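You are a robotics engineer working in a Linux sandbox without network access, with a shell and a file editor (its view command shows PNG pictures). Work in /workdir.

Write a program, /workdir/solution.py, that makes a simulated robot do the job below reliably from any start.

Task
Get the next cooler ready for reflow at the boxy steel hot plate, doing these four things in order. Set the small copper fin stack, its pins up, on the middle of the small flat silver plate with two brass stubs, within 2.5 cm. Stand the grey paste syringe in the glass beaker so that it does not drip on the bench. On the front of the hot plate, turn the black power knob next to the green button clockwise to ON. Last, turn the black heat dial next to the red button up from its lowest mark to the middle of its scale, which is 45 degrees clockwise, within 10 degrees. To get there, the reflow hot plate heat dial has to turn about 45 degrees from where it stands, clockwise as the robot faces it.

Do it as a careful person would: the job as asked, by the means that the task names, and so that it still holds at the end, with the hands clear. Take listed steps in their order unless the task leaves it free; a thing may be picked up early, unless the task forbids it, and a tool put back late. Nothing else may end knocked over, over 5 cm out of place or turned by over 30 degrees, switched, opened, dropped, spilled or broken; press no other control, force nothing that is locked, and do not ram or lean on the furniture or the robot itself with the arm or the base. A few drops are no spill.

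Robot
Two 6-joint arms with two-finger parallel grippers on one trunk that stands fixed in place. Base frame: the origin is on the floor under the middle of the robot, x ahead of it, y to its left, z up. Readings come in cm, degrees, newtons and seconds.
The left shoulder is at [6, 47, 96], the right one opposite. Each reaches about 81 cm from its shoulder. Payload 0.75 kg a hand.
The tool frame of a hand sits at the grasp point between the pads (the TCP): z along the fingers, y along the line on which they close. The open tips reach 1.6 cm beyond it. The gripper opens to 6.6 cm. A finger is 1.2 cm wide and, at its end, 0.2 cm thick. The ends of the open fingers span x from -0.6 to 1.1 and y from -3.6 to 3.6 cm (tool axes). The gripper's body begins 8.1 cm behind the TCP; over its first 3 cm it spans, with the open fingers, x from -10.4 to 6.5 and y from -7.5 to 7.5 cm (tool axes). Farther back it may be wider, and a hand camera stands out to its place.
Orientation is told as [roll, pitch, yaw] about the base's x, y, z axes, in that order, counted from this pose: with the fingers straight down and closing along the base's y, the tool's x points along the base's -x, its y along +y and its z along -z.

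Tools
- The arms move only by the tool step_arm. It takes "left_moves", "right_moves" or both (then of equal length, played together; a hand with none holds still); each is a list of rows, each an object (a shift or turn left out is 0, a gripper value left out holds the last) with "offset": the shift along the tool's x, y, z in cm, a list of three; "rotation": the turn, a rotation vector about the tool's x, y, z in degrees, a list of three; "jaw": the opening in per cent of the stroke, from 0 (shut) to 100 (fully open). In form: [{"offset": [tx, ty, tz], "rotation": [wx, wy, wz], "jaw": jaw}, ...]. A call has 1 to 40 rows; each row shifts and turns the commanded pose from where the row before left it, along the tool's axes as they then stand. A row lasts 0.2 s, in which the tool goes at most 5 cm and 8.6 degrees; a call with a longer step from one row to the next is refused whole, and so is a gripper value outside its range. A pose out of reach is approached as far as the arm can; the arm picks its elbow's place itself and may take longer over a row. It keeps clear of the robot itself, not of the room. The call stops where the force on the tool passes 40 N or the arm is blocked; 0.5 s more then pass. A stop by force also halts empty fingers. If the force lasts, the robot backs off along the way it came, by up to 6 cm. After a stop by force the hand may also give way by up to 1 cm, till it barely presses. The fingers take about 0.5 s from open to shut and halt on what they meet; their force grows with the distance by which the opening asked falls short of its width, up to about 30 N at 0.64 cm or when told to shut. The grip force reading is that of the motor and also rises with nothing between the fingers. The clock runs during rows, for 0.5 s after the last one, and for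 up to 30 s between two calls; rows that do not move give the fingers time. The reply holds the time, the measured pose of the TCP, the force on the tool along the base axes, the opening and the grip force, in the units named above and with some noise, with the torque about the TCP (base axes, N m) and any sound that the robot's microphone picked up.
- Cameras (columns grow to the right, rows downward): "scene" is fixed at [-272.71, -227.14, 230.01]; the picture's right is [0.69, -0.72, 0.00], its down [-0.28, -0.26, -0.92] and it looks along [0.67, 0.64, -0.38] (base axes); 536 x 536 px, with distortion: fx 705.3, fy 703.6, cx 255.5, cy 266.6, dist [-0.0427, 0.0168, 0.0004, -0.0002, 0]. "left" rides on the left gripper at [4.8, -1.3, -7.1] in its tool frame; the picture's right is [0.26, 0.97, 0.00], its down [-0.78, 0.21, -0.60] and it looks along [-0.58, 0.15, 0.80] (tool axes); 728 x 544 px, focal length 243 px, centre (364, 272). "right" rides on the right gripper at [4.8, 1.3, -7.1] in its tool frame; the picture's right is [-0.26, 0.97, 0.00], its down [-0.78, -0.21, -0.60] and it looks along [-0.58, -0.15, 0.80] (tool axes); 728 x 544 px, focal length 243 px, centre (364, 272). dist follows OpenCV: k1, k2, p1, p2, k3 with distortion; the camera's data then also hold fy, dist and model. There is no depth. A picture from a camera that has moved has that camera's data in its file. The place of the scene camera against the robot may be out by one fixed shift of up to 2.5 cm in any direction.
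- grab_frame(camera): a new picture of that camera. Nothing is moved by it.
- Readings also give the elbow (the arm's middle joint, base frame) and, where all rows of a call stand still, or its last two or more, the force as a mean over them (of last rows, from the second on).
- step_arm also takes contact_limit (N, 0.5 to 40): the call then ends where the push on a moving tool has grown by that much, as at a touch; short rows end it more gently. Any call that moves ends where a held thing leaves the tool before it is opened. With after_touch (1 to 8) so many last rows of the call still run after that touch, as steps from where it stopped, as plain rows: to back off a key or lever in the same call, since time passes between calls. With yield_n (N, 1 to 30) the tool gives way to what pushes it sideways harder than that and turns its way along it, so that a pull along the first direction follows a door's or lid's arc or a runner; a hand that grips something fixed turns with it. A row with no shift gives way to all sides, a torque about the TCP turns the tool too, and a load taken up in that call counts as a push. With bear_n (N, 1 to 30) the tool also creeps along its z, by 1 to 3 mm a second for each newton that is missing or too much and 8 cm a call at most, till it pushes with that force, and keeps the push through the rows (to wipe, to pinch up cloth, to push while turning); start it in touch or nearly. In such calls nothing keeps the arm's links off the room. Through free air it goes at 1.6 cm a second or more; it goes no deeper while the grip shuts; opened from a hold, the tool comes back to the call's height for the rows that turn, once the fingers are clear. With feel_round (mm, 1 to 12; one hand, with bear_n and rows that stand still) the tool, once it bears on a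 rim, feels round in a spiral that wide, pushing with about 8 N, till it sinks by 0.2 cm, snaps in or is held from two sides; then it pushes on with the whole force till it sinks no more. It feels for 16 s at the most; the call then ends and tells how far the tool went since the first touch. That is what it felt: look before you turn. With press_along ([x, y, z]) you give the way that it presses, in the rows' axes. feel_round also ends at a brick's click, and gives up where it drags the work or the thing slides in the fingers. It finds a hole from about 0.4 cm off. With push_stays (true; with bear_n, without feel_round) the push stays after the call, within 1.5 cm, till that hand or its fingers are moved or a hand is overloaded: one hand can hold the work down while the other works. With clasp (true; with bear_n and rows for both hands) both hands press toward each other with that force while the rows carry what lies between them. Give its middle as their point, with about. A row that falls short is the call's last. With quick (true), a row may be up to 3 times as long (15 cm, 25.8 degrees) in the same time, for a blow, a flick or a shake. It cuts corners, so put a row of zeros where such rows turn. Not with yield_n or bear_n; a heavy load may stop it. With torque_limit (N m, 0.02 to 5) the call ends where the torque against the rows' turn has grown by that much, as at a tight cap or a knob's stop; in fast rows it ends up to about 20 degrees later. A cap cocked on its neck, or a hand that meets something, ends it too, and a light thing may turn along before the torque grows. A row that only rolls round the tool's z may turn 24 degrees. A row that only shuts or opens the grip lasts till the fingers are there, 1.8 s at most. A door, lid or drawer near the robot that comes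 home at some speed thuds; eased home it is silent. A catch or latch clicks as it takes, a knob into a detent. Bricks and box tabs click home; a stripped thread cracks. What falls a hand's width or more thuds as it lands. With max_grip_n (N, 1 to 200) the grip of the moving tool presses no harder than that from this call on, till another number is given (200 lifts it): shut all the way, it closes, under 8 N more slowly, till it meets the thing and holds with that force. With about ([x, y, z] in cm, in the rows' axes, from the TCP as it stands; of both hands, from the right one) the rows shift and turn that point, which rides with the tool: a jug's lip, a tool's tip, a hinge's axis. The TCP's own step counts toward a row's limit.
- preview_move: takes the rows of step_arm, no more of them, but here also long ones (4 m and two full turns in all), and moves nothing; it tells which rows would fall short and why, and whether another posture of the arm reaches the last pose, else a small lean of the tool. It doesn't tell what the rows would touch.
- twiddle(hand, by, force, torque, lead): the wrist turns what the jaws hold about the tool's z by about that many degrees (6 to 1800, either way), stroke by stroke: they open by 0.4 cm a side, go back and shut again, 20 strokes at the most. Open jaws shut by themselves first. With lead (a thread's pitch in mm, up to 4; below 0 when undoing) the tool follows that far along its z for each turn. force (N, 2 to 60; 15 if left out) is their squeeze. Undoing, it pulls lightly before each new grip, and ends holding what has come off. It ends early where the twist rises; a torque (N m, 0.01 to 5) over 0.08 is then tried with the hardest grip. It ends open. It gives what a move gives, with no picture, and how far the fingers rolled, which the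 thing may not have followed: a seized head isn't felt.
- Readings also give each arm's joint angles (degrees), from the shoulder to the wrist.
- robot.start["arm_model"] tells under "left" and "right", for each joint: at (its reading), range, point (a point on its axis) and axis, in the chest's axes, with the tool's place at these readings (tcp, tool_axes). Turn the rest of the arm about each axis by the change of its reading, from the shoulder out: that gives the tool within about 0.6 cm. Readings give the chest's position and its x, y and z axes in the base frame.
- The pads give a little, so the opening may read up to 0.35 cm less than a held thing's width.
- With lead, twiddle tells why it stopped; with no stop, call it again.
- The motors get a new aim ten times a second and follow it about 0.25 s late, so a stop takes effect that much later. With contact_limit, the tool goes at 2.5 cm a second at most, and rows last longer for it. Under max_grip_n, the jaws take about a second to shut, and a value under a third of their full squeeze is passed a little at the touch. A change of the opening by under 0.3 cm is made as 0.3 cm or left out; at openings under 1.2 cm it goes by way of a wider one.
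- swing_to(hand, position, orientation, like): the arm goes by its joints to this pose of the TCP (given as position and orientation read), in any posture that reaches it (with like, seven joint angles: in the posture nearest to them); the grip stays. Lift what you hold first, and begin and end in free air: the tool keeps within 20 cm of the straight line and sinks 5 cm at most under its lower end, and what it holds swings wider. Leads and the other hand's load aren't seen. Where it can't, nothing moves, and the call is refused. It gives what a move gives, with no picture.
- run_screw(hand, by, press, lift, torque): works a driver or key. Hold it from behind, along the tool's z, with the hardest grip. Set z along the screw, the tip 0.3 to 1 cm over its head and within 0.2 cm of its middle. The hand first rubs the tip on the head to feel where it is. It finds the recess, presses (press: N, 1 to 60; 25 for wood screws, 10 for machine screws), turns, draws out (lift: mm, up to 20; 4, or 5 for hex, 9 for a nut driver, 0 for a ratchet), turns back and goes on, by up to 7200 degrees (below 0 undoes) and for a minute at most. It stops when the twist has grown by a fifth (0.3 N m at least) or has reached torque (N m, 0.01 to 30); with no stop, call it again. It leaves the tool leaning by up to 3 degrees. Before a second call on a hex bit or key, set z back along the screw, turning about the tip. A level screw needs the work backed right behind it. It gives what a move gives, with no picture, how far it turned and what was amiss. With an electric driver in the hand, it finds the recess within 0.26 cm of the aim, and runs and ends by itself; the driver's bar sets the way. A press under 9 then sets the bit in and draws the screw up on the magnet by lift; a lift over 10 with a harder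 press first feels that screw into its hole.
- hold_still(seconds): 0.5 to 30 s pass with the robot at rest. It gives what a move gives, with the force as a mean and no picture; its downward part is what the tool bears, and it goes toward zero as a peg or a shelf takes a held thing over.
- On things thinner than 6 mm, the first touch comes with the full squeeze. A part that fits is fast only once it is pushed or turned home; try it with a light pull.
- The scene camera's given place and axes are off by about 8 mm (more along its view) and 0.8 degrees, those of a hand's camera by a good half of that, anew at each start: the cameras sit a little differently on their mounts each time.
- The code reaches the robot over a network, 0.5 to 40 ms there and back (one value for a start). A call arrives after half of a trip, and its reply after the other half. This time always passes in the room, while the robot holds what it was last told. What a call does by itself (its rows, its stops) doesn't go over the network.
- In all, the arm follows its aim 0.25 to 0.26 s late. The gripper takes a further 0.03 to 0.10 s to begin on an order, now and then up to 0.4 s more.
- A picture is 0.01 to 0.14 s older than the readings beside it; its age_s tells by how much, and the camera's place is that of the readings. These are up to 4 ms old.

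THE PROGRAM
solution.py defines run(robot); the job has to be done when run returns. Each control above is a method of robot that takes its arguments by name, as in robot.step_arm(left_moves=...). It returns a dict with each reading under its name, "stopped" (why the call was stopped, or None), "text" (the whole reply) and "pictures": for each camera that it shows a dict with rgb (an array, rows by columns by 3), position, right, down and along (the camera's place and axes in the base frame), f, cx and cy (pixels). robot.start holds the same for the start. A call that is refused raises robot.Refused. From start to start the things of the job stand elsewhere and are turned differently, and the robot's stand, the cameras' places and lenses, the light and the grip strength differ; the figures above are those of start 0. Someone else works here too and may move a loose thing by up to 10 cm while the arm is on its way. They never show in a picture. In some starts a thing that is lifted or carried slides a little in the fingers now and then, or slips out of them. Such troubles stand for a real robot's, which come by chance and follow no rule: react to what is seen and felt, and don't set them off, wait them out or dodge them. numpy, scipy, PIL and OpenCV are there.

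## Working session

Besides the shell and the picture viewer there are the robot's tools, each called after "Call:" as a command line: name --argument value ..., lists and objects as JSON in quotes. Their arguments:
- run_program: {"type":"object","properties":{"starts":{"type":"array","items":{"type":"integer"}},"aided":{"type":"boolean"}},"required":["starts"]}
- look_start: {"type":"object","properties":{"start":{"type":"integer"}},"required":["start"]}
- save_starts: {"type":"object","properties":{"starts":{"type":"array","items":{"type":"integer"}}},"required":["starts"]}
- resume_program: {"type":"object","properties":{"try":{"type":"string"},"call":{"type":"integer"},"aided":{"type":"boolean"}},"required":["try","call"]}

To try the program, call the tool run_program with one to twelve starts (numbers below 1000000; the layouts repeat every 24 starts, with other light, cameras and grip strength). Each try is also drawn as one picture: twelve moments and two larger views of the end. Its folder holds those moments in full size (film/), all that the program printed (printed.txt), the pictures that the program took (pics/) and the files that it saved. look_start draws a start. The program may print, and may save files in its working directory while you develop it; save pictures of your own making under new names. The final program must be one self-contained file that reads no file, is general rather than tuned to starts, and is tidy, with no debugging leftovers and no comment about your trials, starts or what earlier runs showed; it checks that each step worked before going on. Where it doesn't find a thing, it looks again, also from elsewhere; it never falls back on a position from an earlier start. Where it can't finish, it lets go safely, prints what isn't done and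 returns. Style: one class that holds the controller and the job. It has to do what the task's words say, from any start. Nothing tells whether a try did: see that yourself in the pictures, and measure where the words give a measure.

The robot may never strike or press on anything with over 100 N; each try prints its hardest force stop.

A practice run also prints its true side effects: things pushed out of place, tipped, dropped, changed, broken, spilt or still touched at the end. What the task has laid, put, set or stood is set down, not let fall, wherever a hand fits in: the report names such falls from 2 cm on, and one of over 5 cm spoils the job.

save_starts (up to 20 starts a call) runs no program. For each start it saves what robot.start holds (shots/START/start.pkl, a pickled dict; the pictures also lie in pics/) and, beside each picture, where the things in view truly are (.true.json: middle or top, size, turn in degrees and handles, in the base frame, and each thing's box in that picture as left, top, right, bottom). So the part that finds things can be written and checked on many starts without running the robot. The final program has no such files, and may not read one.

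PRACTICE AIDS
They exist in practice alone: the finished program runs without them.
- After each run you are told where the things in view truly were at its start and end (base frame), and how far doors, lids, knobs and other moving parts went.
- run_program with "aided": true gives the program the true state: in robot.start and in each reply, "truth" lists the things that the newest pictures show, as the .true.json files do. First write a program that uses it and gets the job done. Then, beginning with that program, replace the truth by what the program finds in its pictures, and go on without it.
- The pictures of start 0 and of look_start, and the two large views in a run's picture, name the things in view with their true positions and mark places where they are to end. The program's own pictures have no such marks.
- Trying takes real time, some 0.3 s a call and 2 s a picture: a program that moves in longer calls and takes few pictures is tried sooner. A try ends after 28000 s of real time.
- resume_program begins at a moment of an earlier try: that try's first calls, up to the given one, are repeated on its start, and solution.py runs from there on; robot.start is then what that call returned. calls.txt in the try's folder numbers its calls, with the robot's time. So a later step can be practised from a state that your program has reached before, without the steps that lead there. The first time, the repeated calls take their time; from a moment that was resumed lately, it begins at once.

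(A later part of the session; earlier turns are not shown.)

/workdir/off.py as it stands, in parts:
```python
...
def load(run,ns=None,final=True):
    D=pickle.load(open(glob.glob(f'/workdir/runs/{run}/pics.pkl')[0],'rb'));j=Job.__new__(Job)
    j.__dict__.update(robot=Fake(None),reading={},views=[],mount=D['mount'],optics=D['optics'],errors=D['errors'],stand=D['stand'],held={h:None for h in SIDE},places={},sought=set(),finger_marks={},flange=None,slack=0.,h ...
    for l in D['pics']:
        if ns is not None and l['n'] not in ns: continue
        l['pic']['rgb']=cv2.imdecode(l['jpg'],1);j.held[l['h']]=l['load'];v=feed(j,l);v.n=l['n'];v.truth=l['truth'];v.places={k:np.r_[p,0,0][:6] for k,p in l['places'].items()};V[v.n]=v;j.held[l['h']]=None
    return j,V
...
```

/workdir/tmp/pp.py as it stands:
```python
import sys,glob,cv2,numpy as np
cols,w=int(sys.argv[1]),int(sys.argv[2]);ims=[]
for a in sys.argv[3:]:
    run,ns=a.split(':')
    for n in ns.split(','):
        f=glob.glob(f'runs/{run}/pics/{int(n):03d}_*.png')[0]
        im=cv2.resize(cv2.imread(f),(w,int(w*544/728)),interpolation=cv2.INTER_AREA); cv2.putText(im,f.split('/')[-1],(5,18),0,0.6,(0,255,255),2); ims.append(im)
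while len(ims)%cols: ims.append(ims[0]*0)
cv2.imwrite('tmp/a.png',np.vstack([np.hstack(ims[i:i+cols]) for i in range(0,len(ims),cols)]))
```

```bash
cd /workdir; ls runs/036_start137/pics | grep png | tr '\n' ' '; echo; ls runs/036_start137; cat src/f_stack.py
```

```text
000_left.png 000_right.png 000_scene.png 006_left.png 010_left.png 013_left.png 017_left.png 020_left.png 024_left.png 029_right.png 033_right.png 036_right.png 040_right.png 043_right.png 047_right.png 053_left.png 057_left.png 063_right.png 086_right.png 090_right.png 094_right.png 098_right.png 101_right.png 105_right.png 129_right.png 134_left.png 139_right.png 163_right.png 168_left.png 171_left.png 189_left.png 192_left.png 210_left.png 215_right.png 218_right.png 234_right.png 239_right.png 259_right.png 262_right.png 265_right.png 290_right.png 294_right.png 312_right.png 316_right.png 334_right.png 
calls.txt
film
film.png
pics
printed.txt
solution.py

    # Handling

    def pose(self, name):
        return lying(*self.places[name])

    def locate(self, name, view):
        """Checks the place of a thing in a view; False if it has changed. A large change calls for more views."""
        before = self.places[name].copy()
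        found = self.note(name, [view])
        moved, turned = norm((self.places[name] - before)[:2]), abs(self.places[name][2] - before[2])
        if not found or moved > 2.5 or turned > 20.0:
            self.places[name] = before
            self.search(name)
            return False
        return moved < 1.0 and turned < 8.0

    def approach(self, name, hand, grasp):
        """Brings the open hand up to a thing and looks again; False if the thing is no longer where it was."""
        self.travel(hand, self.pose(name) @ grasp @ shift(z=-RUN_UP))
        view = self.observe(hand)
        return is_upright(self.pose(name)) or self.locate(name, view)

    def take(self, name, hand, index):
        """Picks a thing up with one of its grasps; False if it had been moved or the fingers missed it."""
        thing, grasp = THINGS[name], GRASPS[name].poses[index]
        if not self.approach(name, hand, grasp):
            return False
        pick = self.pose(name) @ grasp
        if self.reach_in(hand, pick, thing.jaw):
            self.grip(hand, 0.0)
            if abs(self.width(hand) - thing.width) < 0.45:
                self.held[hand], self.taken = carry(inv(grasp), thing.skin), (name, hand, index)
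                del self.places[name]
                self.lift(hand, pick)
                return True
            self.grip(hand, thing.jaw)
        self.withdraw(hand)
        self.locate(name, self.observe(hand))
        return False

    def lift(self, hand, pose):
        """Raises a load; what lies partly under the hot plate's front is first drawn out."""
        backs = np.arange(0.0, 5.0, 0.75)
        columns = shift(-backs[:, None], 0.0, np.linspace(1.0, 3.5, 4)) @ pose
        gaps = self.distance(carry(columns, self.held[hand]), ("bench",)).min(axis=(1, 2))
        back = backs[np.argmax(np.minimum(gaps, 0.7) - 0.05 * backs)]
        if back:
            self.slide(hand, shift(-back, 0.0, 0.5) @ pose)
        self.slide(hand, shift(-back, 0.0, 3.5) @ pose)

    def lose(self, name, hand):
        """Notes about where a thing has slipped from a hand, and takes the hand away from it."""
        print(f"The {name} has slipped from the {hand} hand.")
        x, y, _ = carry(self.tool(hand), self.held[hand]).mean(axis=0)
        self.held[hand], self.places[name] = None, np.r_[x, y, np.zeros(4)]
        self.grip(hand, max(self.width(hand) + 1.0, RELEASE_JAW))
        self.withdraw(hand, 2.0)

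    def peek(self, name, hand, pose, unlike):
        """A view of a thing past the load, from near the way to a pose. The load stays low and well over the bench."""
        steps, tilts = np.arange(-15, 16, 3), np.linspace(-1.0, 1.0, 7) * THINGS[self.taken[0]].sway
        x, y, z, yaw, tilt = grid(steps, steps, (0.0, 2.0, 4.5), (-30, 0, 30), tilts).T
        poses = shift(x, y, z) @ about(pose[:3, 3], turn(Z, yaw)) @ pose @ turn(Y, tilt)
        loads = carry(poses, self.held[hand].mean(axis=0, keepdims=True))[:, 0]
        corners = carry(self.pose(name), THINGS[name].parts[0].points)
        outline = np.vstack([(corners + np.roll(corners, skip, axis=0)) / 2 for skip in range(3)])
        sight = (poses @ self.lens(hand))[:, :3, 3] - outline.mean(axis=0)
        cost = (6 - 5 * self.in_sight(hand, poses, outline)) ** 2 + self.likeness(hand, poses, unlike, 6.0)
        cost += excess(43 - arc(sight[:, Z], norm(sight[:, :2], axis=1))) / 4 + excess(16.0 - norm(sight, axis=1)) / 2
        cost += excess(FRONT + 10.0 - loads[:, X]) / 1.5 + excess(loads[:, Z] - 6.0) / 5 + abs(tilt) / 40
        for end in (self.tool(hand), pose):
            cost += norm((poses - end)[:, :3, 3], axis=1) / 10 + self.swing(hand, poses, end) / 80
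        some = np.argsort(cost)[:2400]
        cost = cost[some] + self.rate(hand, poses[some], self.width(hand), self.held[hand])
        if np.isfinite(cost.min()):
            self.travel(hand, poses[some[cost.argmin()]])
        return self.observe(hand)

    def recheck(self, name, hand, goal):
        """Makes sure of the place of the thing that a load is to go to; goal() gives the tool's pose over it.

        False calls for a search with empty hands. After one, that place stands unless a view shows otherwise.
        """
        views = []
        for _ in range(3):
            before = self.places[name].copy()
            views.append(self.peek(name, hand, goal(), views))
            if self.note(name, views[-2:]) and norm((self.places[name] - before)[:2]) < 1.2:
                return True
        return name in self.sought

    def put_down(self, goal=None):
        """Lowers the held thing till it bears at a goal, or else on a free spot, lets go, and looks at it."""
        name, hand, index = self.taken
        goal, grasp = self.free_spot() if goal is None else goal, GRASPS[name].poses[index]
        self.travel(hand, shift(z=2.5) @ goal @ grasp)
        if self.slide(hand, shift(z=0.9) @ goal @ grasp):
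            self.settle(hand, shift(z=0.9) @ goal @ grasp, 0.3)
            self.slide(hand, shift(z=-0.4) @ goal @ grasp)
        self.relax(hand)
        left = self.tool(hand) @ inv(grasp)
        self.held[hand], self.places[name] = None, np.r_[left[:2, 3], arc(left[Y, X], left[X, X]), goal[Z, 3], 0.0, 0.0]
        self.grip(hand, THINGS[name].jaw)
        self.withdraw(hand)
        view = self.observe(hand)
        if goal[Z, 3] > 0:
            self.locate(PLATE, view)
        self.locate(name, view)

    # Choosing grasps

    def grasp_costs(self, name, hand, poses, some=slice(None)):
        """What it costs a hand to take or leave a thing at each of some poses with each of some grasps."""
        tools = (poses[:, None] @ GRASPS[name].poses[some]).reshape(-1, 4, 4)
        jaw, beneath = THINGS[name].jaw, (name, PLATE) if poses[0, Z, 3] > 0.3 else (name,)
        cost = self.rate(hand, tools, jaw, ignore=(name,) if is_upright(poses[0]) else (*beneath, "bench"))
        good = np.isfinite(cost)
        cost[good] += self.rate(hand, tools[good] @ shift(z=-RUN_UP), ignore=(name,)) / 2
        cost[good] += self.rate(hand, shift(z=3.5) @ tools[good], jaw, ignore=beneath) / 2
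        return cost.reshape(len(poses), -1) + GRASPS[name].costs[some]

    def gap(self, name, poses):
        """How far a thing would stand from other things and from the bench's rim at each pose."""
        points = carry(poses, THINGS[name].skin)
        return np.minimum(self.distance(points, (name, "bench")), points[..., X] - FRONT - 1.0).min(axis=-1)

    def free_spots(self, name, near):
        """Poses on the bench where a thing may be laid, and what each costs for being tight or far from a pose."""
        spots = lying(*grid(np.arange(-23, -8, 3.5), np.arange(-14, 19, 4), np.arange(0, 360, 30)).T)
        gaps = self.gap(name, spots)
        costs = norm(spots[:, :3, 3] - near[:3, 3], axis=1) / 20 + 2 * excess(2.4 - gaps)
        return spots[gaps > 1.2], costs[gaps > 1.2]

    def free_spot(self):
        """The best free spot for the held thing."""
        name, hand, index = self.taken
        spots, costs = self.free_spots(name, self.tool(hand))
        costs = costs + self.grasp_costs(name, hand, spots, [index])[:, 0]
        if not np.isfinite(costs).any():
            raise Trouble(f"there is no room for the {name}")
        return spots[costs.argmin()]

    def take_costs(self, name, poses, some=slice(None)):
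        """These costs for all hands."""
        return np.array([self.grasp_costs(name, hand, poses, some) for hand in self.hands])

    def carry_plan(self, name, takes, finishes, fair):
        """Chooses a hand and a grasp from what each costs now and at the goal, or gives None.

        Where none is fair at both ends, the way may lead over free spots on which the thing is gripped anew;
        the first of them is then given too.
        """
        onward, own = finishes, GRASPS[name].costs
        spots, detours = self.free_spots(name, self.pose(name))
        if (takes + finishes).min() > fair and len(spots):
            some = np.union1d(np.argsort(takes)[:, :10], np.argsort(finishes + own)[:, :20])
            anew = np.full((len(self.hands), len(spots), len(own)), np.inf)
            anew[..., some] = self.take_costs(name, spots, some)
            for _ in range(3):
                relays = anew - own + ((anew + onward[:, None]).min(axis=(0, 2)) + detours + 3.0)[:, None]
                onward = np.minimum(finishes, relays.min(axis=1))
        best = which, index = np.unravel_index((takes + onward).argmin(), takes.shape)
        self.last_cost = (takes + onward)[best]
        if not np.isfinite(takes[best] + onward[best]):
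            return None
        spot = spots[relays[which, :, index].argmin()] if onward[best] < finishes[best] else None
        return self.hands[which], index, spot

    # The fin stack

    def plate_costs(self, hand):
        """Poses of the stack on the plate, and what each costs with each grasp, more if askew or off the middle."""
        x, y, yaw = self.places[PLATE][:3]
        twist, back = grid(np.arange(0, 360, 15), (0.0, 0.8)).T
        goals = lying(x - back, y, yaw + twist, PLATE_HEIGHT)
        flaws = 1.5 * abs(np.sin(np.radians(twist))) + 2.0 * back
        return goals, self.grasp_costs(STACK, hand, goals) + flaws[:, None]

    def plate_goal(self, hand, index):
        goals, costs = self.plate_costs(hand)
        return goals[costs[:, index].argmin()] if np.isfinite(costs[:, index].min()) else self.free_spot()

    def pulls(self, finishes):
        """The best few shifts of the stack over the bench to where it can be gripped, each with its cost."""
        here = self.pose(STACK)
        heading, length = grid(np.arange(0, 360, 22.5), (3.0, 5.0, 7.0, 9.5, 12.0)).T
        ways = turn(Z, heading)[:, :3, X].T * length
        gaps = np.array([self.gap(STACK, shift(*share * ways) @ here) for share in np.linspace(0.0, 1.0, 5)])
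        costs = length / 6 + 8 * excess(np.minimum(gaps[0] + 0.3, 1.5) - gaps[1:].min(axis=0)) + excess(2.0 - gaps[-1])
        for twist in (-12.0, 0.0, 12.0):
            takes = self.take_costs(STACK, shift(*ways) @ here @ turn(Z, twist))
            costs += np.minimum(takes.min(axis=(0, 2)), 6.0) * (0.5 if twist else 1.5)
            costs += np.minimum((takes + finishes[:, None]).min(axis=(0, 2)), 10.0) / 10
        return [(shift(*ways[:, index]), costs[index]) for index in np.argsort(costs)[:8]]

    def drag_plan(self, finishes):
        """The hand, the pose with its shut fingertips on the fins, and the shift that brings the stack within reach."""
        azimuth, tilt, roll, along = grid(range(-75, 76, 15), (20, 32, 44, 56), range(-60, 61, 30), (-2, 0, 2)).T
        turns = pointing(azimuth, tilt, roll)
        tips = carry(turns, np.vstack(fingers(FINGER, 0.0)))
        lowest = tips[np.arange(len(tips)), tips[..., Z].argmin(axis=1)]
        touches = shift(*((self.pose(STACK) @ shift(along, 0.0, STACK_HEIGHT))[:, :3, 3] - lowest).T) @ turns
        pulls, best = self.pulls(finishes), (np.inf, None)
        for hand in self.hands:
            rate = partial(self.rate, hand, width=0.0, ignore=(STACK,), wanted=2.5)
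            first = rate(touches) + (tilt / 50) ** 2 + (roll / 90) ** 2 + abs(along) / 2
            some = np.argsort(first)[:40]
            for pull, cost in pulls:
                totals = first[some] + cost + rate(pull @ touches[some])
                if totals.min() < best[0]:
                    best = totals.min(), (hand, touches[some[totals.argmin()]], pull)
        if best[1] is None:
            raise Trouble("the fin stack is out of reach")
        return best[1]

    def drag_stack(self, hand, touch, pull):
        """Draws the stack to where it can be gripped, with the shut fingertips pressed on its fins."""
        grasp = inv(self.pose(STACK)) @ touch
        if not self.approach(STACK, hand, grasp):
            return
        touch = self.pose(STACK) @ grasp
        self.grip(hand, 0.0)
        if self.slide(hand, shift(z=0.6) @ touch):
            self.drive(hand, self.follow(hand, [touch]), 0.6, press=7.0)
            start, count = self.tool(hand), int(norm(pull[:3, 3]) / 2.0) + 1
            for index in range(1, count + 1):
                waypoint = shift(*pull[:3, 3] * index / count) @ start
                through = self.drive(hand, self.follow(hand, [waypoint]), 0.6, press=7.0)
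                if not through or self.miss(hand, waypoint) > 1.8:
                    break
            self.places[STACK][:2] += (self.tool(hand) - start)[:2, 3]
        self.drive(hand, self.follow(hand, [shift(z=2.0) @ self.tool(hand)]), 1.2)
        self.withdraw(hand)
        self.locate(STACK, self.observe(hand))

    def carry_stack(self, hand, index, spot):
        """Takes the stack and sets it down on a spot, or else on the plate."""
        grasp = GRASPS[STACK].poses[index]
        if not self.take(STACK, hand, index):
            return
        if spot is not None:
            self.put_down(spot)
        elif self.recheck(PLATE, hand, lambda: shift(z=2.5) @ self.plate_goal(hand, index) @ grasp):
            self.put_down(self.plate_goal(hand, index))
        else:
            self.put_down()
            self.search(PLATE)

    def set_stack(self):
        for _ in range(10):
            takes = self.take_costs(STACK, self.pose(STACK)[None])[:, 0]
            finishes = np.array([self.plate_costs(hand)[1].min(axis=0) for hand in self.hands])
            if not np.isfinite(finishes).any():
                raise Trouble("the cold plate is out of reach")
            if takes.min() > 4.0 or (plan := self.carry_plan(STACK, takes, finishes, 5.0)) is None:
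                self.drag_stack(*self.drag_plan(finishes))
                continue
            try:
                self.carry_stack(*plan)
            except Slip:
                self.lose(STACK, plan[0])
                self.search(STACK)
                continue
            if norm((self.places[STACK] - self.places[PLATE])[:2]) < 1.7:
                return
        raise Trouble("the fin stack does not come to rest on the plate")
```

```bash
cd /workdir; python3 tmp/pp.py 4 400 036_start137:57,63,86,90,94,98,101,105,129,134,139,163,168,171,189,192,210,215,218,234,239,259,262,265; sed -n 55,135p runs/036_start137/calls.txt | tr '\n' ';' | cut -c1-2500
```

```text
55 117.8 s step_arm;56 118.6 s step_arm;57 119.5 s step_arm;58 120.3 s step_arm;59 121.4 s step_arm;60 122.6 s step_arm;61 124.3 s step_arm;62 125.4 s step_arm;63 126.6 s step_arm;64 127.5 s step_arm;65 128.5 s step_arm;66 129.4 s step_arm;67 130.6 s step_arm;68 134.1 s step_arm;69 134.8 s step_arm;70 134.9 s grab_frame;71 140.2 s step_arm;72 140.9 s step_arm;73 141.0 s grab_frame;74 151.6 s step_arm;75 152.3 s step_arm;76 152.4 s grab_frame;77 160.0 s step_arm;78 160.7 s step_arm;79 160.8 s grab_frame;80 167.0 s step_arm;81 167.8 s step_arm;82 167.8 s grab_frame;83 177.2 s step_arm;84 177.9 s step_arm;85 178.0 s grab_frame;86 183.1 s step_arm;87 183.8 s step_arm;88 184.6 s step_arm;89 185.3 s step_arm;90 186.1 s step_arm;91 186.8 s step_arm;92 187.6 s step_arm;93 188.7 s step_arm;94 190.1 s step_arm;95 190.8 s step_arm;96 191.6 s step_arm;97 192.3 s step_arm;98 195.4 s step_arm;99 197.0 s step_arm;100 198.2 s step_arm;101 199.1 s step_arm;102 200.1 s step_arm;103 201.0 s step_arm;104 202.2 s step_arm;105 205.6 s step_arm;106 206.3 s step_arm;107 206.3 s grab_frame;108 214.1 s step_arm;109 218.5 s step_arm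;110 219.3 s step_arm;111 219.3 s grab_frame;112 229.1 s step_arm;113 235.2 s step_arm;114 236.0 s step_arm;115 236.0 s grab_frame;116 239.7 s step_arm;117 240.4 s step_arm;118 241.4 s step_arm;119 242.1 s step_arm;120 242.8 s step_arm;121 243.6 s step_arm;122 244.4 s step_arm;123 245.5 s step_arm;124 246.7 s step_arm;125 247.6 s step_arm;126 248.4 s step_arm;127 249.1 s step_arm;128 254.0 s step_arm;129 255.2 s step_arm;130 256.3 s step_arm;131 257.3 s step_arm;132 258.2 s step_arm;133 259.2 s step_arm;134 260.3 s step_arm;135 262.3 s step_arm;
```

View /workdir/tmp/a.png

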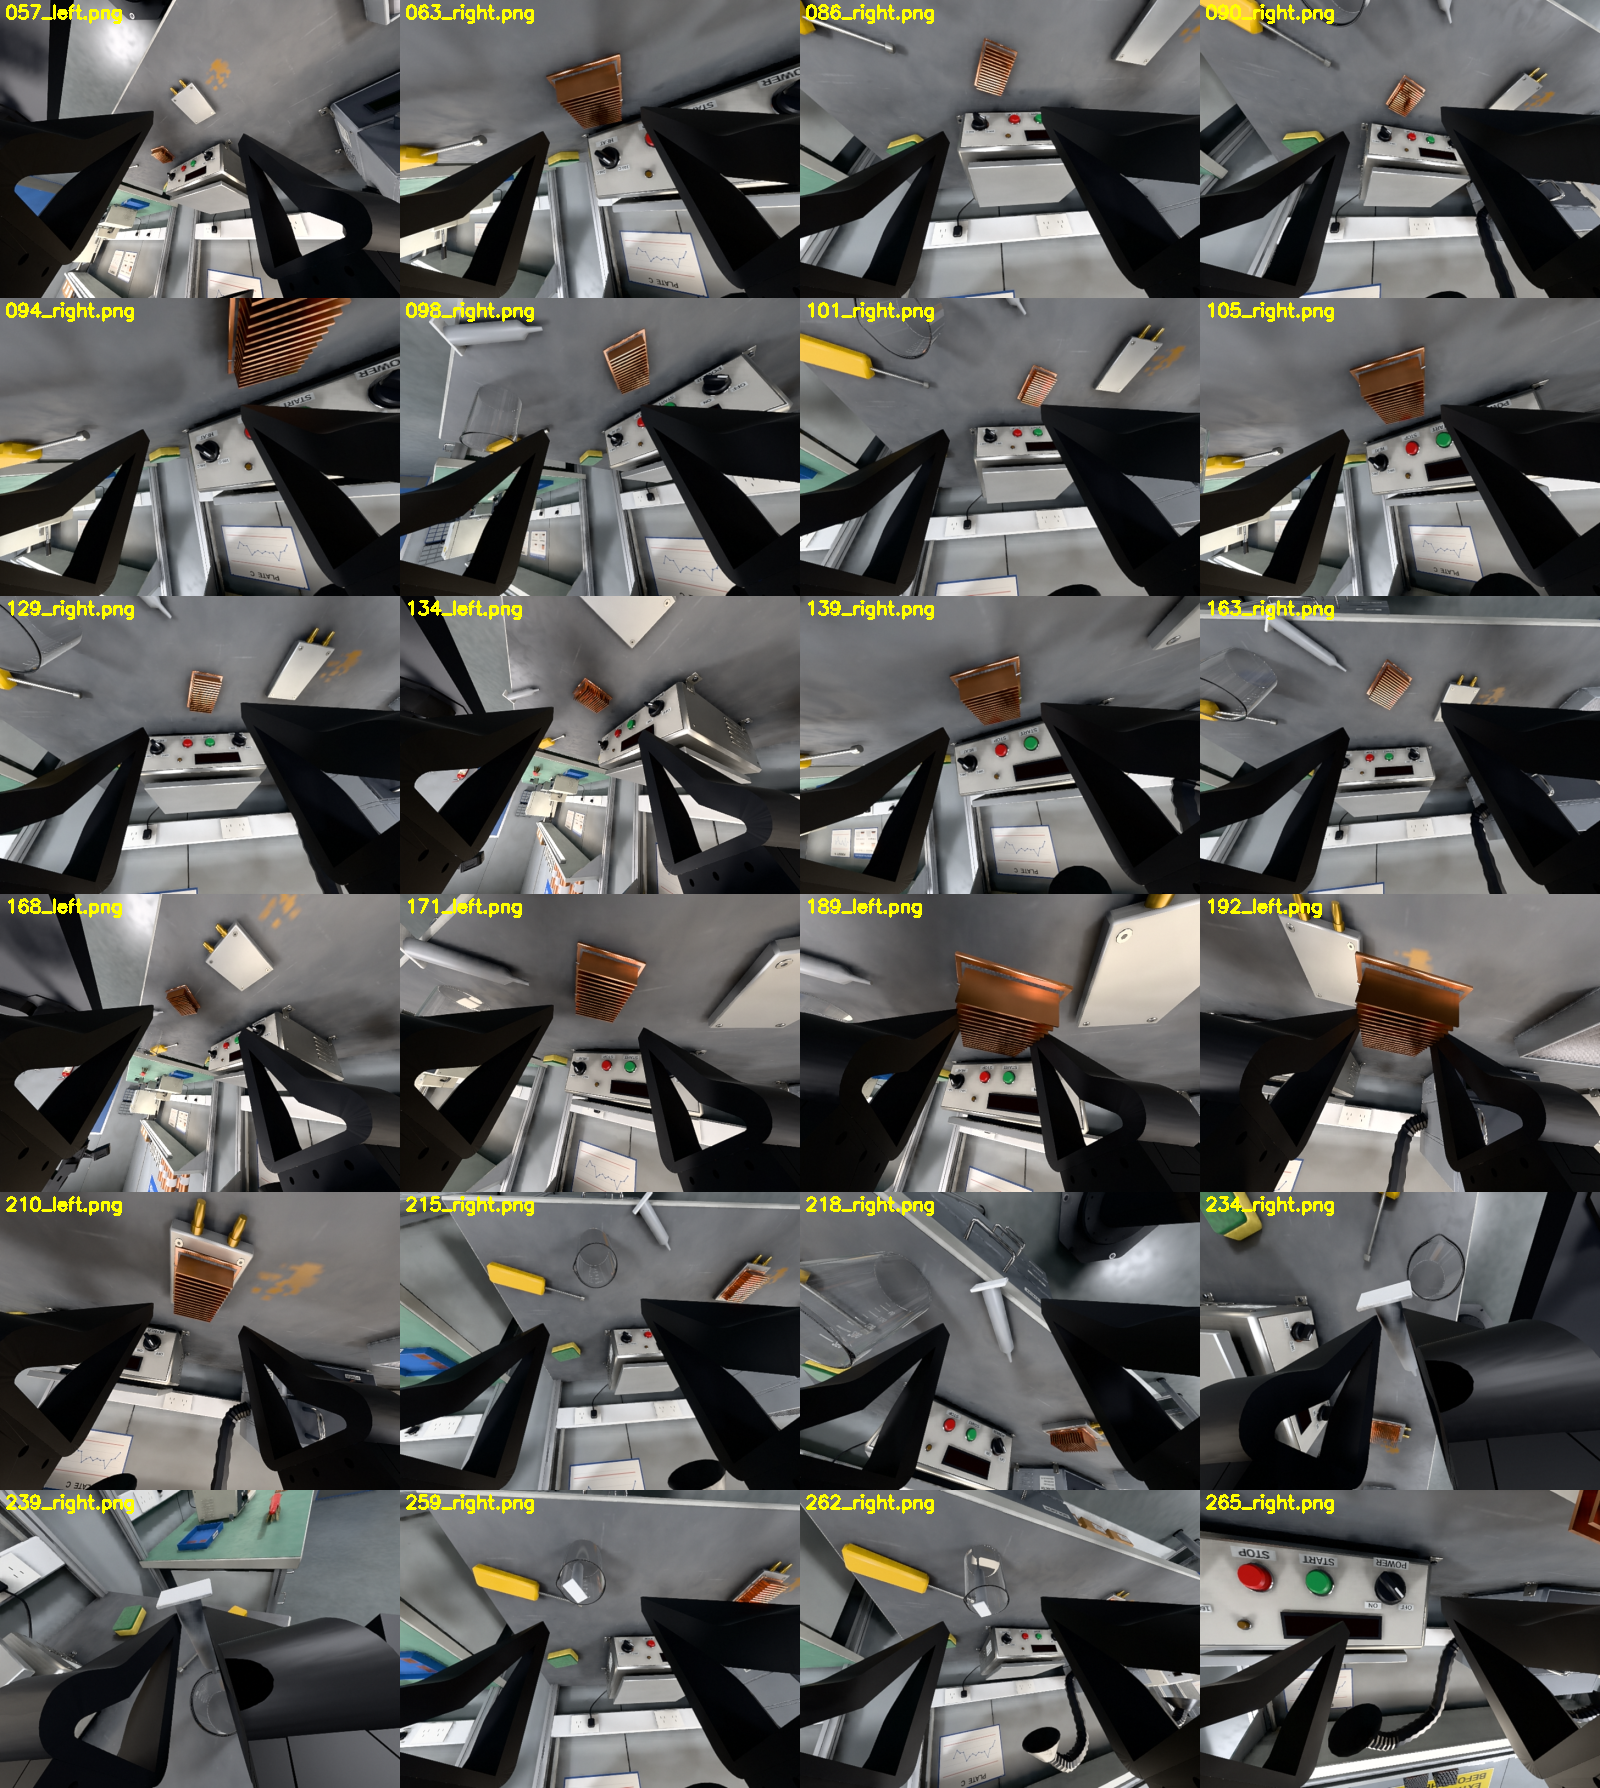

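```bash
cd /workdir; cat tmp/sol_full.py; cp tmp/sol_full.py solution.py; sed -n 1,200p devjob.py | cut -c1-220
```

```text
exec(open('/workdir/devjob.py').read())
def run(robot):
    j=Dev(robot)
    try: j.run()
    finally: j.save()
import sys,pickle,time,glob,os,traceback
exec(''.join(open(f).read() for f in sorted(glob.glob('/workdir/src/*.py'))))
np.set_printoptions(linewidth=200,suppress=True,precision=2)
NAMES={STACK:'pasted fin stack',PLATE:'dull cold plate',SYRINGE:'paste syringe',BEAKER:'glass beaker'}
def fmt(a):
    if isinstance(a,np.ndarray): return str(a.round(1)) if a.ndim<2 else 'P'+str(a[:3,3].round(1))
    return '%.1f'%a if isinstance(a,float) else str(a)
class Dev(Job):
    watch=STACK
    def drive(s,hand,path,pace,**k):
        ok=super().drive(hand,path,pace,**k);s.log('   off',(s.tool(hand)-s.tool(hand,path[-1]))[:3,3],'dq',(s.joints(hand)-path[-1]).round(1));return ok
    def __init__(s,robot,state=None):
        s.f=open('log.txt','w');s.steps=[];s.pics=[];s.truth={};s.n=0;s.t0=time.time();s.was={};s.carrying=None;s.drift=0
        if state:
            s.__dict__.update(pickle.load(open(state,'rb')));s.robot=robot;s.reading.update(robot.start);s.views=[SimpleNamespace(**v) for v in s.views]
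        else: super().__init__(robot)
        s.eat(robot.start)
    def eat(s,r):
        for t in r.get('truth') or []: s.truth[t['name']]=t
    def log(s,*a): print(s.n,*a,file=s.f,flush=True)
    def say(s,*a): s.log('##',*a);print(s.n,*a)
    def centre(s,name):
        t=s.truth.get(NAMES[name]);k=s.truth.get('reflow hot plate power switch')
        return np.array(t['centre'])-np.array(k['pivot'])+[0,9.8,4.8] if t and k else np.full(3,np.nan)
    def true(s,name):
        if name in KNOBS: return s.truth.get('reflow hot plate '+('power switch' if name[0]=='p' else name),{}).get('now')
        t=s.truth.get(NAMES[name]);c=s.centre(name)
        if not t: return c
        if name==PLATE: c[:2]-=.9*np.array([np.cos(np.radians(t['yaw'])),np.sin(np.radians(t['yaw']))])
        return np.r_[c[:2],t['yaw']] if name in(PLATE,BEAKER) else np.r_[c,t['yaw'],t.get('tilt',0)]
    def step(s,hand,rows):
        try: return super().step(hand,rows)
        finally:
            ok=not s.reading['stopped'];s.n+=1;s.eat(s.reading);T=s.tool(hand);extra=[]
            if s.held[hand] is not None:
                sk=THINGS[s.watch].skin;c=(sk.min(0)+sk.max(0))/2;A=np.linalg.lstsq(np.c_[sk,np.ones(len(sk))],s.held[hand],rcond=None)[0]
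                d=carry(inv(T),[s.centre(s.watch)])[0]-np.r_[c,1]@A;extra=['inhand',d]
                if s.carrying is not None and norm(d-s.carrying)>.45 and T[2,3]<26: s.say('in-hand jump',s.watch,fmt(s.carrying),fmt(d),'z %.1f'%T[2,3])
                s.carrying=d
            else: s.carrying=None
            s.log(hand,len(rows),'p',T[:3,3],'z',T[:3,2],'q',s.joints(hand).round(1),'F',s.reading[hand+'_ft_force'],'M',s.reading[hand+'_torque'][0],'w',s.width(hand),s.reading[hand+'_finger_force'],'t',s.reading['clock
            if not ok: s.say('STOP',s.reading['stopped'][:50],fmt(T))
            for n in NAMES:
                c=s.centre(n)
                if n in s.was and norm(c-s.was[n])>(2.5 if n==s.watch else .25) and not(n==s.watch and s.held[hand] is not None): s.say('moved',n,fmt(s.was[n]),fmt(c),'hand',fmt(T))
                s.was[n]=c
    def snap(s,hand):
        rb=s.robot;r=rb.grab_frame(camera=hand);s.n+=1;s.eat(r)
        s.robot=SimpleNamespace(grab_frame=lambda camera:r);v=super().snap(hand);s.robot=rb;v.n=s.n
        s.pics.append(dict(n=s.n,h=hand,pic={k:x for k,x in r['pictures'][hand].items() if k!='rgb'},jpg=cv2.imencode('.jpg',np.asarray(r['pictures'][hand]['rgb']),[1,97])[1],read={k:x for k,x in s.reading.items() if k n
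        s.log('snap',hand);return v
    def find(s,name,views,w):
        p=super().find(name,views,w);t=s.true(name)
        s.log('find',name,[v.n for v in views][-3:],p,'true',t,[round(float(x[0]),2) for x in s.last_fits])
        if p is None or norm(p[:2]-t[:2])>.8: s.say('find',name,len(views),fmt(p),'true',fmt(t),'%.2f'%max(x[0] for x in s.last_fits))
        return p
    def find_pointer(s,name,view):
        a=super().find_pointer(name,view);(s.say if a is None or s.true(name) is not None and abs(a-s.true(name))>2.5 else s.log)('pointer',fmt(a),'true',s.true(name),*map(fmt,s.last_pointer));return a
    def find_flange(s,views):
        a=super().find_flange(views);s.say('flange',fmt(a),'%.2f'%s.last_contrast,'true',fmt(s.true(SYRINGE)));return a
    def find_hold(s,*a):
        h=super().find_hold(*a);(s.log if h is None else s.say)('hold',*map(fmt,s.last_slide));return h
    def route(s,hand,goal):
        r=super().route(hand,goal);(s.say if s.last_short>1.2 else s.log)('route',len(r),'short',round(s.last_short,2));return r
    def carry_plan(s,name,*a):
        p=super().carry_plan(name,*a);s.say('plan',name,*map(fmt,p or []),fmt(s.last_cost));return p
    def drag_stack(s,*a): s.say('drag',a[0],fmt(a[2]));super().drag_stack(*a)
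    def twist(s,name,hand,hold,a,b):
        c=s.last_cost;r=super().twist(name,hand,hold,a,b);s.say('twist',name,hand,'%.0f-%.0f cost %.1f ->'%(a,b,c),s.true(name),r);return r
    def push(s,name,hand,hold,a,b):
        c=s.last_cost;r=super().push(name,hand,hold,a,b);s.say('push',name,hand,'%.0f-%.0f cost %.1f ->'%(a,b,c),s.true(name),r);return r
    def lose(s,name,hand): s.say('SLIP',name,fmt(s.tool(hand)));super().lose(name,hand);s.say('fell to',fmt(s.true(name)))
    def slide(s,hand,pose,*a):
        ok=super().slide(hand,pose,*a)
        if not ok: s.log('slide short',fmt(s.tool(hand)),fmt(pose))
        return ok
    def set_stack(s): s.watch=STACK;s.state('stack.pkl');super().set_stack();s.say('stack off by %.1f'%norm(s.true(STACK)[:2]-s.true(PLATE)[:2]))
    def stand_syringe(s): s.watch=SYRINGE;s.state('syringe.pkl');super().stand_syringe()
    def turn_knob(s,name,*a,**k): s.watch=name;s.state(name.split()[0]+'.pkl');super().turn_knob(name,*a,**k)
    def state(s,name):
        d={k:v for k,v in s.__dict__.items() if k not in('robot','f','pics','t0','steps')};d['reading']={k:v for k,v in s.reading.items() if k!='pictures'}
        d['views']=[{k:getattr(v,k) for k in('hand','joints','marks')} for v in s.views]
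        pickle.dump(d,open(name,'wb'));s.log('## state',name)
    def save(s):
        pickle.dump(dict(pics=s.pics,mount=s.mount,optics=s.optics,errors=s.errors,stand=s.stand),open('pics.pkl','wb'));s.say('real %.0f s, cpu %.0f, clock %.0f, %d MB'%(time.time()-s.t0,time.process_time(),s.reading['c
```

Call:
run_program --starts '[137]' --aided true

```text
start 137: the program ran to its end; ended at 442 s after 258 calls; force stops 0; side effects: none; picture: runs/037_start137/film.png
truly, at the start (base frame, cm): pasted fin stack middle [54.5, -17.6, 86.1], turned 162.0 degrees; dull cold plate middle [46.9, 8.5, 85.7], turned 173.0 degrees; paste syringe middle [36.4, -18.6, 85.9], turned 49.0 degrees; glass beaker middle [40.0, -30.8, 89.7], turned 90.0 degrees; force stand middle [-143.1, -22.8, 97.5], turned -90.0 degrees; reflow hot plate power switch middle [61.8, -0.2, 89.8], turned to 0.0 degrees (shut 0.0, open 90.0); reflow hot plate heat dial middle [61.8, -20.8, 91.0], turned to 0.0 degrees (shut 0.0, open 90.0); new filter cartridge middle [50.0, 47.0, 87.0], turned -87.0 degrees; reflow hot plate stop button middle [62.3, -13.4, 89.8], slid to -0.0 (shut 0.0, open 0.4); fume extractor filter door middle [68.2, 44.5, 100.6], turned to 0.0 degrees (shut 0.0, open 110.0); reflow hot plate start button middle [62.3, -7.8, 89.8], slid to -0.0 (shut 0.0, open 0.4); contact thermometer middle [47.5, -43.2, 86.2], turned 70.0 degrees
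truly, at the end (base frame, cm): pasted fin stack middle [47.3, 8.2, 87.5], turned -142.0 degrees; dull cold plate middle [46.9, 8.5, 85.7], turned 172.0 degrees; paste syringe middle [40.4, -31.2, 90.7], turned 123.0 degrees; glass beaker middle [40.0, -30.8, 89.7], turned 90.0 degrees; force stand middle [-143.1, -22.8, 97.5], turned -90.0 degrees; reflow hot plate power switch middle [61.8, -0.2, 89.8], turned to 90.0 degrees (shut 0.0, open 90.0); reflow hot plate heat dial middle [61.8, -20.8, 91.0], turned to 45.4 degrees (shut 0.0, open 90.0); contact thermometer middle [47.5, -43.2, 86.2], turned 70.0 degrees; new filter cartridge middle [50.0, 47.0, 87.0], turned -87.0 degrees; fume extractor filter door middle [68.2, 44.5, 100.6], turned to 0.0 degrees (shut 0.0, open 110.0)
truly, parts that move: reflow hot plate power switch turns from 0 (shut) to 90 (open) degrees: 0 at the start, 0 to 90 on the way, 90 at the end; reflow hot plate heat dial turns from 0 (shut) to 90 (open) degrees: 0 at the start, 0 to 45.4 on the way, 45.4 at the end; reflow hot plate stop button slides from 0 (shut) to 4 (open) mm: -0 at the start, -0 to -0 on the way, -0 at the end; fume extractor filter door turns from 0 (shut) to 110 (open) degrees: 0 at the start, 0 to 0 on the way, 0 at the end; reflow hot plate start button slides from 0 (shut) to 4 (open) mm: -0 at the start, -0 to -0 on the way, -0 at the end; soldering bench solder drawer slides from 0 (shut) to 384 (open) mm: 0 at the start, 0 to 0 on the way, 0 at the end; soldering bench fins drawer slides from 0 (shut) to 384 (open) mm: 0 at the start, 0 to 0 on the way, 0 at the end
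46 plan fin stack right 33 None 2.3
63 in-hand jump fin stack [ 0.2  0.  -0.2] [ 2.1 -2.6  6.1] z 8.6
63 STOP stopped in row 7 (right hand): the held thing left P[-13.2  -0.6   8.6]
63 SLIP fin stack P[-13.2  -0.6   8.6]
The fin stack has slipped from the right hand.
69 fell to [-10.9  -3.6   1.1 168.    0. ]
76 plan fin stack right 15 None 2.5
91 in-hand jump fin stack [-0.1  0.   0.2] [ 2.7 -0.   2.5] z 6.1
92 STOP stopped in row 1 (right hand): the held thing left P[-11.6  -3.4   6.5]
92 SLIP fin stack P[-11.6  -3.4   6.5]
The fin stack has slipped from the right hand.
98 fell to [-11.   -3.6   1.1 166.    0. ]
105 plan fin stack right 15 None 2.3
144 stack off by 0.5
147 plan syringe right 253 None 4.8
187 flange [-21.6 -22.7  10.7] 0.68 true [-22.5 -21.2   5.7 123.   70. ]
210 twist power knob right 28-64 cost 8.1 -> 63.1 True
231 twist power knob right 72-92 cost 3.1 -> 90.0 True
255 twist heat dial right 0-45 cost 1.6 -> 45.4 True
257 route 2 short 1.74
258 real 385 s, cpu 142, clock 442, 254 MB
```

```bash
cd /workdir; cp tmp/final_v3.py solution.py; ./lg.sh 037_start137 48 66 200; echo ...; ./lg.sh 037_start137 78 94 200;  echo ...; ./lg.sh 037_start137 108 130 200; grep -n "STACK" src/a_head.py src/b_model.py | head -20
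```

```text
48 right 20 p [-13.32 -6.12 6.64] w 6.6 0.1 S [-8.4 -7.6 1.1 162. 0.]
49 right 1 p [-13.17 -6.01 6.68] w 6.6 0.0 S [-8.4 -7.6 1.1 162. 0.]
50 find fin stack [50] [-8.41 -7.66 161.69 0. 0. 0.] true [-8.4 -7.6 1.1 162. 0.] [0.21, 0.13, 0.21, 0.1, 0.1, 1.12]
51 right 2 p [-13.17 -5.98 6.62] w 6.6 0.2 S [-8.4 -7.6 1.1 162. 0.]
52 right 1 p [-12.78 -6.15 5.99] w 6.6 0.0 S [-8.4 -7.6 1.1 162. 0.]
53 right 2 p [-11.8 -6.5 5.33] w 6.6 0.0 S [-8.4 -7.6 1.1 162. 0.]
54 right 1 p [-11.25 -6.61 4.52] w 6.6 0.2 S [-8.4 -7.6 1.1 162. 0.]
55 right 1 p [-10.51 -7.1 3.76] w 6.6 0.1 S [-8.4 -7.6 1.1 162. 0.]
56 right 1 p [-10. -7.11 3.15] w 6.6 0.1 S [-8.4 -7.6 1.1 162. 0.]
57 right 1 p [-9.16 -7.41 2.23] w 6.6 0.1 S [-8.4 -7.6 1.1 162. 0.]
58 right 1 p [-9.01 -7.44 2.37] w 6.6 0.2 S [-8.4 -7.6 1.1 162. 0.]
59 right 2 p [-8.98 -7.42 2.41] w 4.95 20.9 S [-8.4 -7.5 1.2 162. 0.]
60 right 3 p [-9.13 -7.41 3.29] w 4.95 20.7 S [-8.5 -7.6 2.1 162. 1.] inhand [0.09 0.03 -0.22]
61 right 2 p [-9.2 -7.44 4.76] w 4.95 20.5 S [-8.6 -7.6 3.5 162. 0.] inhand [0.18 0.03 -0.19]
62 right 1 p [-9.3 -7.45 5.86] w 4.95 21.4 S [-8.7 -7.6 4.6 162. 0.] inhand [0.18 0.04 -0.2]
63 ## in-hand jump fin stack [0.2 0. -0.2] [2.1 -2.6 6.1] z 8.6
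63 right 12 p [-13.23 -0.6 8.56] w 0.0 15.7 stopped in row 7 (right hand): the held thing left the tool; the commanded pose is now the measured one S [-10.9 -3.6 1.1 168. 0.] inhand [2.12 -2.56 6.08]
63 ## STOP stopped in row 7 (right hand): the held thing left P[-13.2 -0.6 8.6]
63 ## SLIP fin stack P[-13.2 -0.6 8.6]
64 right 2 p [-13.23 -0.61 8.56] w 4.0 0.1 S [-10.9 -3.6 1.1 168. 0.]
65 right 3 p [-14.04 -0.47 10.08] w 4.0 0.1 S [-10.9 -3.6 1.1 168. 0.]
66 right 2 p [-14.91 -0.54 11.82] w 4.0 0.0 S [-10.9 -3.6 1.1 168. 0.]
...
78 right 21 p [-16.14 -2.96 6.62] w 6.6 0.1 S [-10.9 -3.6 1.1 168. 0.]
79 right 1 p [-16.13 -2.88 6.59] w 6.6 0.0 S [-10.9 -3.6 1.1 168. 0.]
80 find fin stack [80] [-10.96 -3.58 -12.01 0. 0. 0.] true [-10.9 -3.6 1.1 168. 0.] [0.29, 0.09, 0.22, 0.47, 0.11, 1.14]
81 right 2 p [-16.11 -2.78 6.56] w 6.6 0.2 S [-10.9 -3.6 1.1 168. 0.]
82 right 1 p [-15.69 -2.76 5.77] w 6.6 0.1 S [-10.9 -3.6 1.1 168. 0.]
83 right 1 p [-14.61 -3. 5.2] w 6.6 0.0 S [-10.9 -3.6 1.1 168. 0.]
84 right 1 p [-13.96 -3.09 4.49] w 6.6 0.2 S [-10.9 -3.6 1.1 168. 0.]
85 right 1 p [-13.21 -3.17 3.73] w 6.6 0.0 S [-10.9 -3.6 1.1 168. 0.]
86 right 1 p [-12.46 -3.38 3.14] w 6.6 0.0 S [-10.9 -3.6 1.1 168. 0.]
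87 right 1 p [-11.86 -3.35 2.53] w 6.6 0.0 S [-10.9 -3.6 1.1 168. 0.]
88 right 2 p [-11.76 -3.28 2.53] w 4.95 20.6 S [-10.8 -3.4 1.2 168. 0.]
89 right 3 p [-11.74 -3.22 3.24] w 4.95 21.3 S [-10.8 -3.4 1.9 168. 0.] inhand [-0.02 0.01 0.1]
90 right 2 p [-11.8 -3.43 4.65] w 4.95 21.3 S [-10.8 -3.6 3.3 168. 1.] inhand [-0.06 0.03 0.15]
91 ## in-hand jump fin stack [-0.1 0. 0.2] [2.7 -0. 2.5] z 6.1
91 right 2 p [-11.7 -3.44 6.08] w 4.04 0.1 S [-11. -3.6 1.1 166. 0.] inhand [2.71 -0. 2.53]
92 right 9 p [-11.63 -3.36 6.48] w 0.0 16.4 stopped in row 1 (right hand): the held thing left the tool; the commanded pose is now the measured one S [-11. -3.6 1.1 166. 0.] inhand [3.03 -0.13 2.78]
92 ## STOP stopped in row 1 (right hand): the held thing left P[-11.6 -3.4 6.5]
92 ## SLIP fin stack P[-11.6 -3.4 6.5]
93 right 2 p [-11.61 -3.37 6.5] w 4.0 0.1 S [-11. -3.6 1.1 166. 0.]
94 right 3 p [-12.48 -3.17 7.97] w 4.0 0.0 S [-11. -3.6 1.1 166. 0.]
...
108 right 1 p [-15.83 -2.52 6.84] w 6.6 0.0 S [-11. -3.6 1.1 166. 0.]
109 find fin stack [109] [-11.06 -3.53 -14.16 0. 0. 0.] true [-11. -3.6 1.1 166. 0.] [0.36, 0.23, 0.22, 0.99, 0.17, 1.14]
110 right 2 p [-15.82 -2.45 6.8] w 6.6 0.0 S [-11. -3.6 1.1 166. 0.]
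111 right 1 p [-15.35 -2.61 6.06] w 6.6 0.1 S [-11. -3.6 1.1 166. 0.]
112 right 1 p [-14.51 -2.8 5.18] w 6.6 0.0 S [-11. -3.6 1.1 166. 0.]
113 right 1 p [-13.92 -2.95 4.57] w 6.6 0.0 S [-11. -3.6 1.1 166. 0.]
114 right 1 p [-13.28 -2.89 3.96] w 6.6 0.0 S [-11. -3.6 1.1 166. 0.]
115 right 1 p [-12.41 -3.14 3.43] w 6.6 0.1 S [-11. -3.6 1.1 166. 0.]
116 right 1 p [-12.43 -3.18 3.19] w 6.6 0.1 S [-11. -3.6 1.1 166. 0.]
117 right 1 p [-12.11 -3.47 2.32] w 6.6 0.1 S [-11. -3.6 1.1 166. 0.]
118 right 1 p [-11.84 -3.17 2.38] w 6.6 0.1 S [-11. -3.6 1.1 166. 0.]
119 right 2 p [-11.81 -3.18 2.38] w 4.95 21.2 S [-10.9 -3.4 1.2 166. 0.]
120 right 3 p [-11.85 -3.17 3.15] w 4.95 21.2 S [-10.9 -3.4 1.9 166. 0.] inhand [-0.11 -0.01 0.05]
121 right 2 p [-11.88 -3.44 4.72] w 4.95 21.0 S [-11. -3.7 3.5 165. 0.] inhand [-0.08 -0.03 -0.01]
122 right 2 p [-11.83 -3.25 5.96] w 4.95 21.6 S [-10.9 -3.5 4.7 165. 0.] inhand [-0.08 -0.01 0.05]
123 right 9 p [-18.88 5.68 10.6] w 4.95 20.6 S [-18.4 5.6 9.2 -173. 13.] inhand [0.05 -0.13 -0.09]
124 right 1 p [-18.88 5.78 10.71] w 4.95 20.6 S [-18.4 5.7 9.4 -173. 13.] inhand [0. -0.14 -0.17]
125 find cold plate [125] [-15.27 18.19 171.92 0. 0. 0.] true [-15.11 18.39 173.] [0.86, 0.13, 0.21, 0.11, 0.21, 1.01]
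126 right 10 p [-15.76 17.4 6.39] w 4.95 21.0 S [-15.2 17.9 5.3 -144. 1.] inhand [-0.06 0.08 -0.22]
127 right 1 p [-15.74 17.89 6.21] w 4.95 21.0 S [-15.2 18.5 5.2 -143. 1.] inhand [-0.12 0.15 -0.24]
128 right 1 p [-15.95 17.51 5.22] w 4.95 21.1 S [-15.4 18.1 4.1 -143. 1.] inhand [-0.05 0.15 -0.17]
129 right 2 p [-16.11 17.55 4.09] w 4.95 20.7 S [-15.6 18.1 3. -143. 0.] inhand [-0.05 0.13 -0.22]
130 right 1 p [-16.12 17.6 4.36] w 4.95 20.4 S [-15.6 18.2 3.3 -144. 0.] inhand [-0.1 0.18 -0.22]
src/b_model.py:68:STACK, PLATE, SYRINGE, BEAKER, FLANGE = "fin stack", "cold plate", "syringe", "beaker", "flange of the upright syringe"
src/b_model.py:69:STACK_HEIGHT, PLATE_HEIGHT, BARREL, SYRINGE_END, RIM, RIM_HEIGHT = 2.3, 1.4, 0.9, 5.3, 3.5, 9.45
src/b_model.py:71:    STACK: SimpleNamespace(
src/b_model.py:72:        parts=[part([block(4.0, 3.0, 0.0, 0.3)], "copper"), part([block(3.5, 2.5, 0.3, STACK_HEIGHT)], "copper")],
src/b_model.py:74:        width=5.0, jaw=STROKE, sway=21.0, skin=shell((-4.0, 4.0), (-3.0, 3.0), (0.0, STACK_HEIGHT))),
src/b_model.py:93:BULK = {STACK: (4.0, 3.0, STACK_HEIGHT / 2), PLATE: (5.5, 3.5, PLATE_HEIGHT / 2), SYRINGE: (5.3, 1.2, BARREL)}
src/b_model.py:163:GRASPS = {STACK: stack_grasps(), SYRINGE: syringe_grasps()}
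```

```bash
cd /workdir; cat runs/036_start137/pics/215_right.json | head -c 900; echo; cat > tmp/ortho.py <<'E'
import sys,json,glob,cv2,numpy as np
ims=[]
for n in (47,101,163,215,234,259):
    f=glob.glob(f'runs/036_start137/pics/{n:03d}_*.png')[0];c=json.load(open(f[:-4]+'.json'));im=cv2.imread(f)
    g=lambda *k:next(np.array(c[x],float) for x in k if x in c)
    p=g('position');p=p*100 if abs(p).max()<5 else p
    X,Y=np.meshgrid(np.linspace(62,28,476),np.linspace(-16,-50,476),indexing='ij');d=np.stack([X,Y,0*X+85],-1)-p
    z=np.maximum(d@g('along'),1e-3);u=g('cx')+g('f')*(d@g('right'))/z;v=g('cy')+g('f')*(d@g('down'))/z
    o=cv2.remap(im,u.astype('f'),v.astype('f'),cv2.INTER_CUBIC)
    for k in range(0,476,70): o[k,:,1]=200;o[:,k,1]=200
    cv2.putText(o,str(n),(5,20),0,.7,(0,255,255),2);ims.append(o)
cv2.imwrite('tmp/a.png',np.vstack([np.hstack(ims[:3]),np.hstack(ims[3:])]))
E
python3 tmp/ortho.py
```

```text
{"position": [29.98, -32.27, 117.89], "right": [-0.0071, 0.9987, 0.0512], "down": [0.6287, -0.0354, 0.7768], "along": [0.7776, 0.0377, -0.6276], "f": 243.1, "cx": 364.0, "cy": 272.0, "age_s": 0.035}
```

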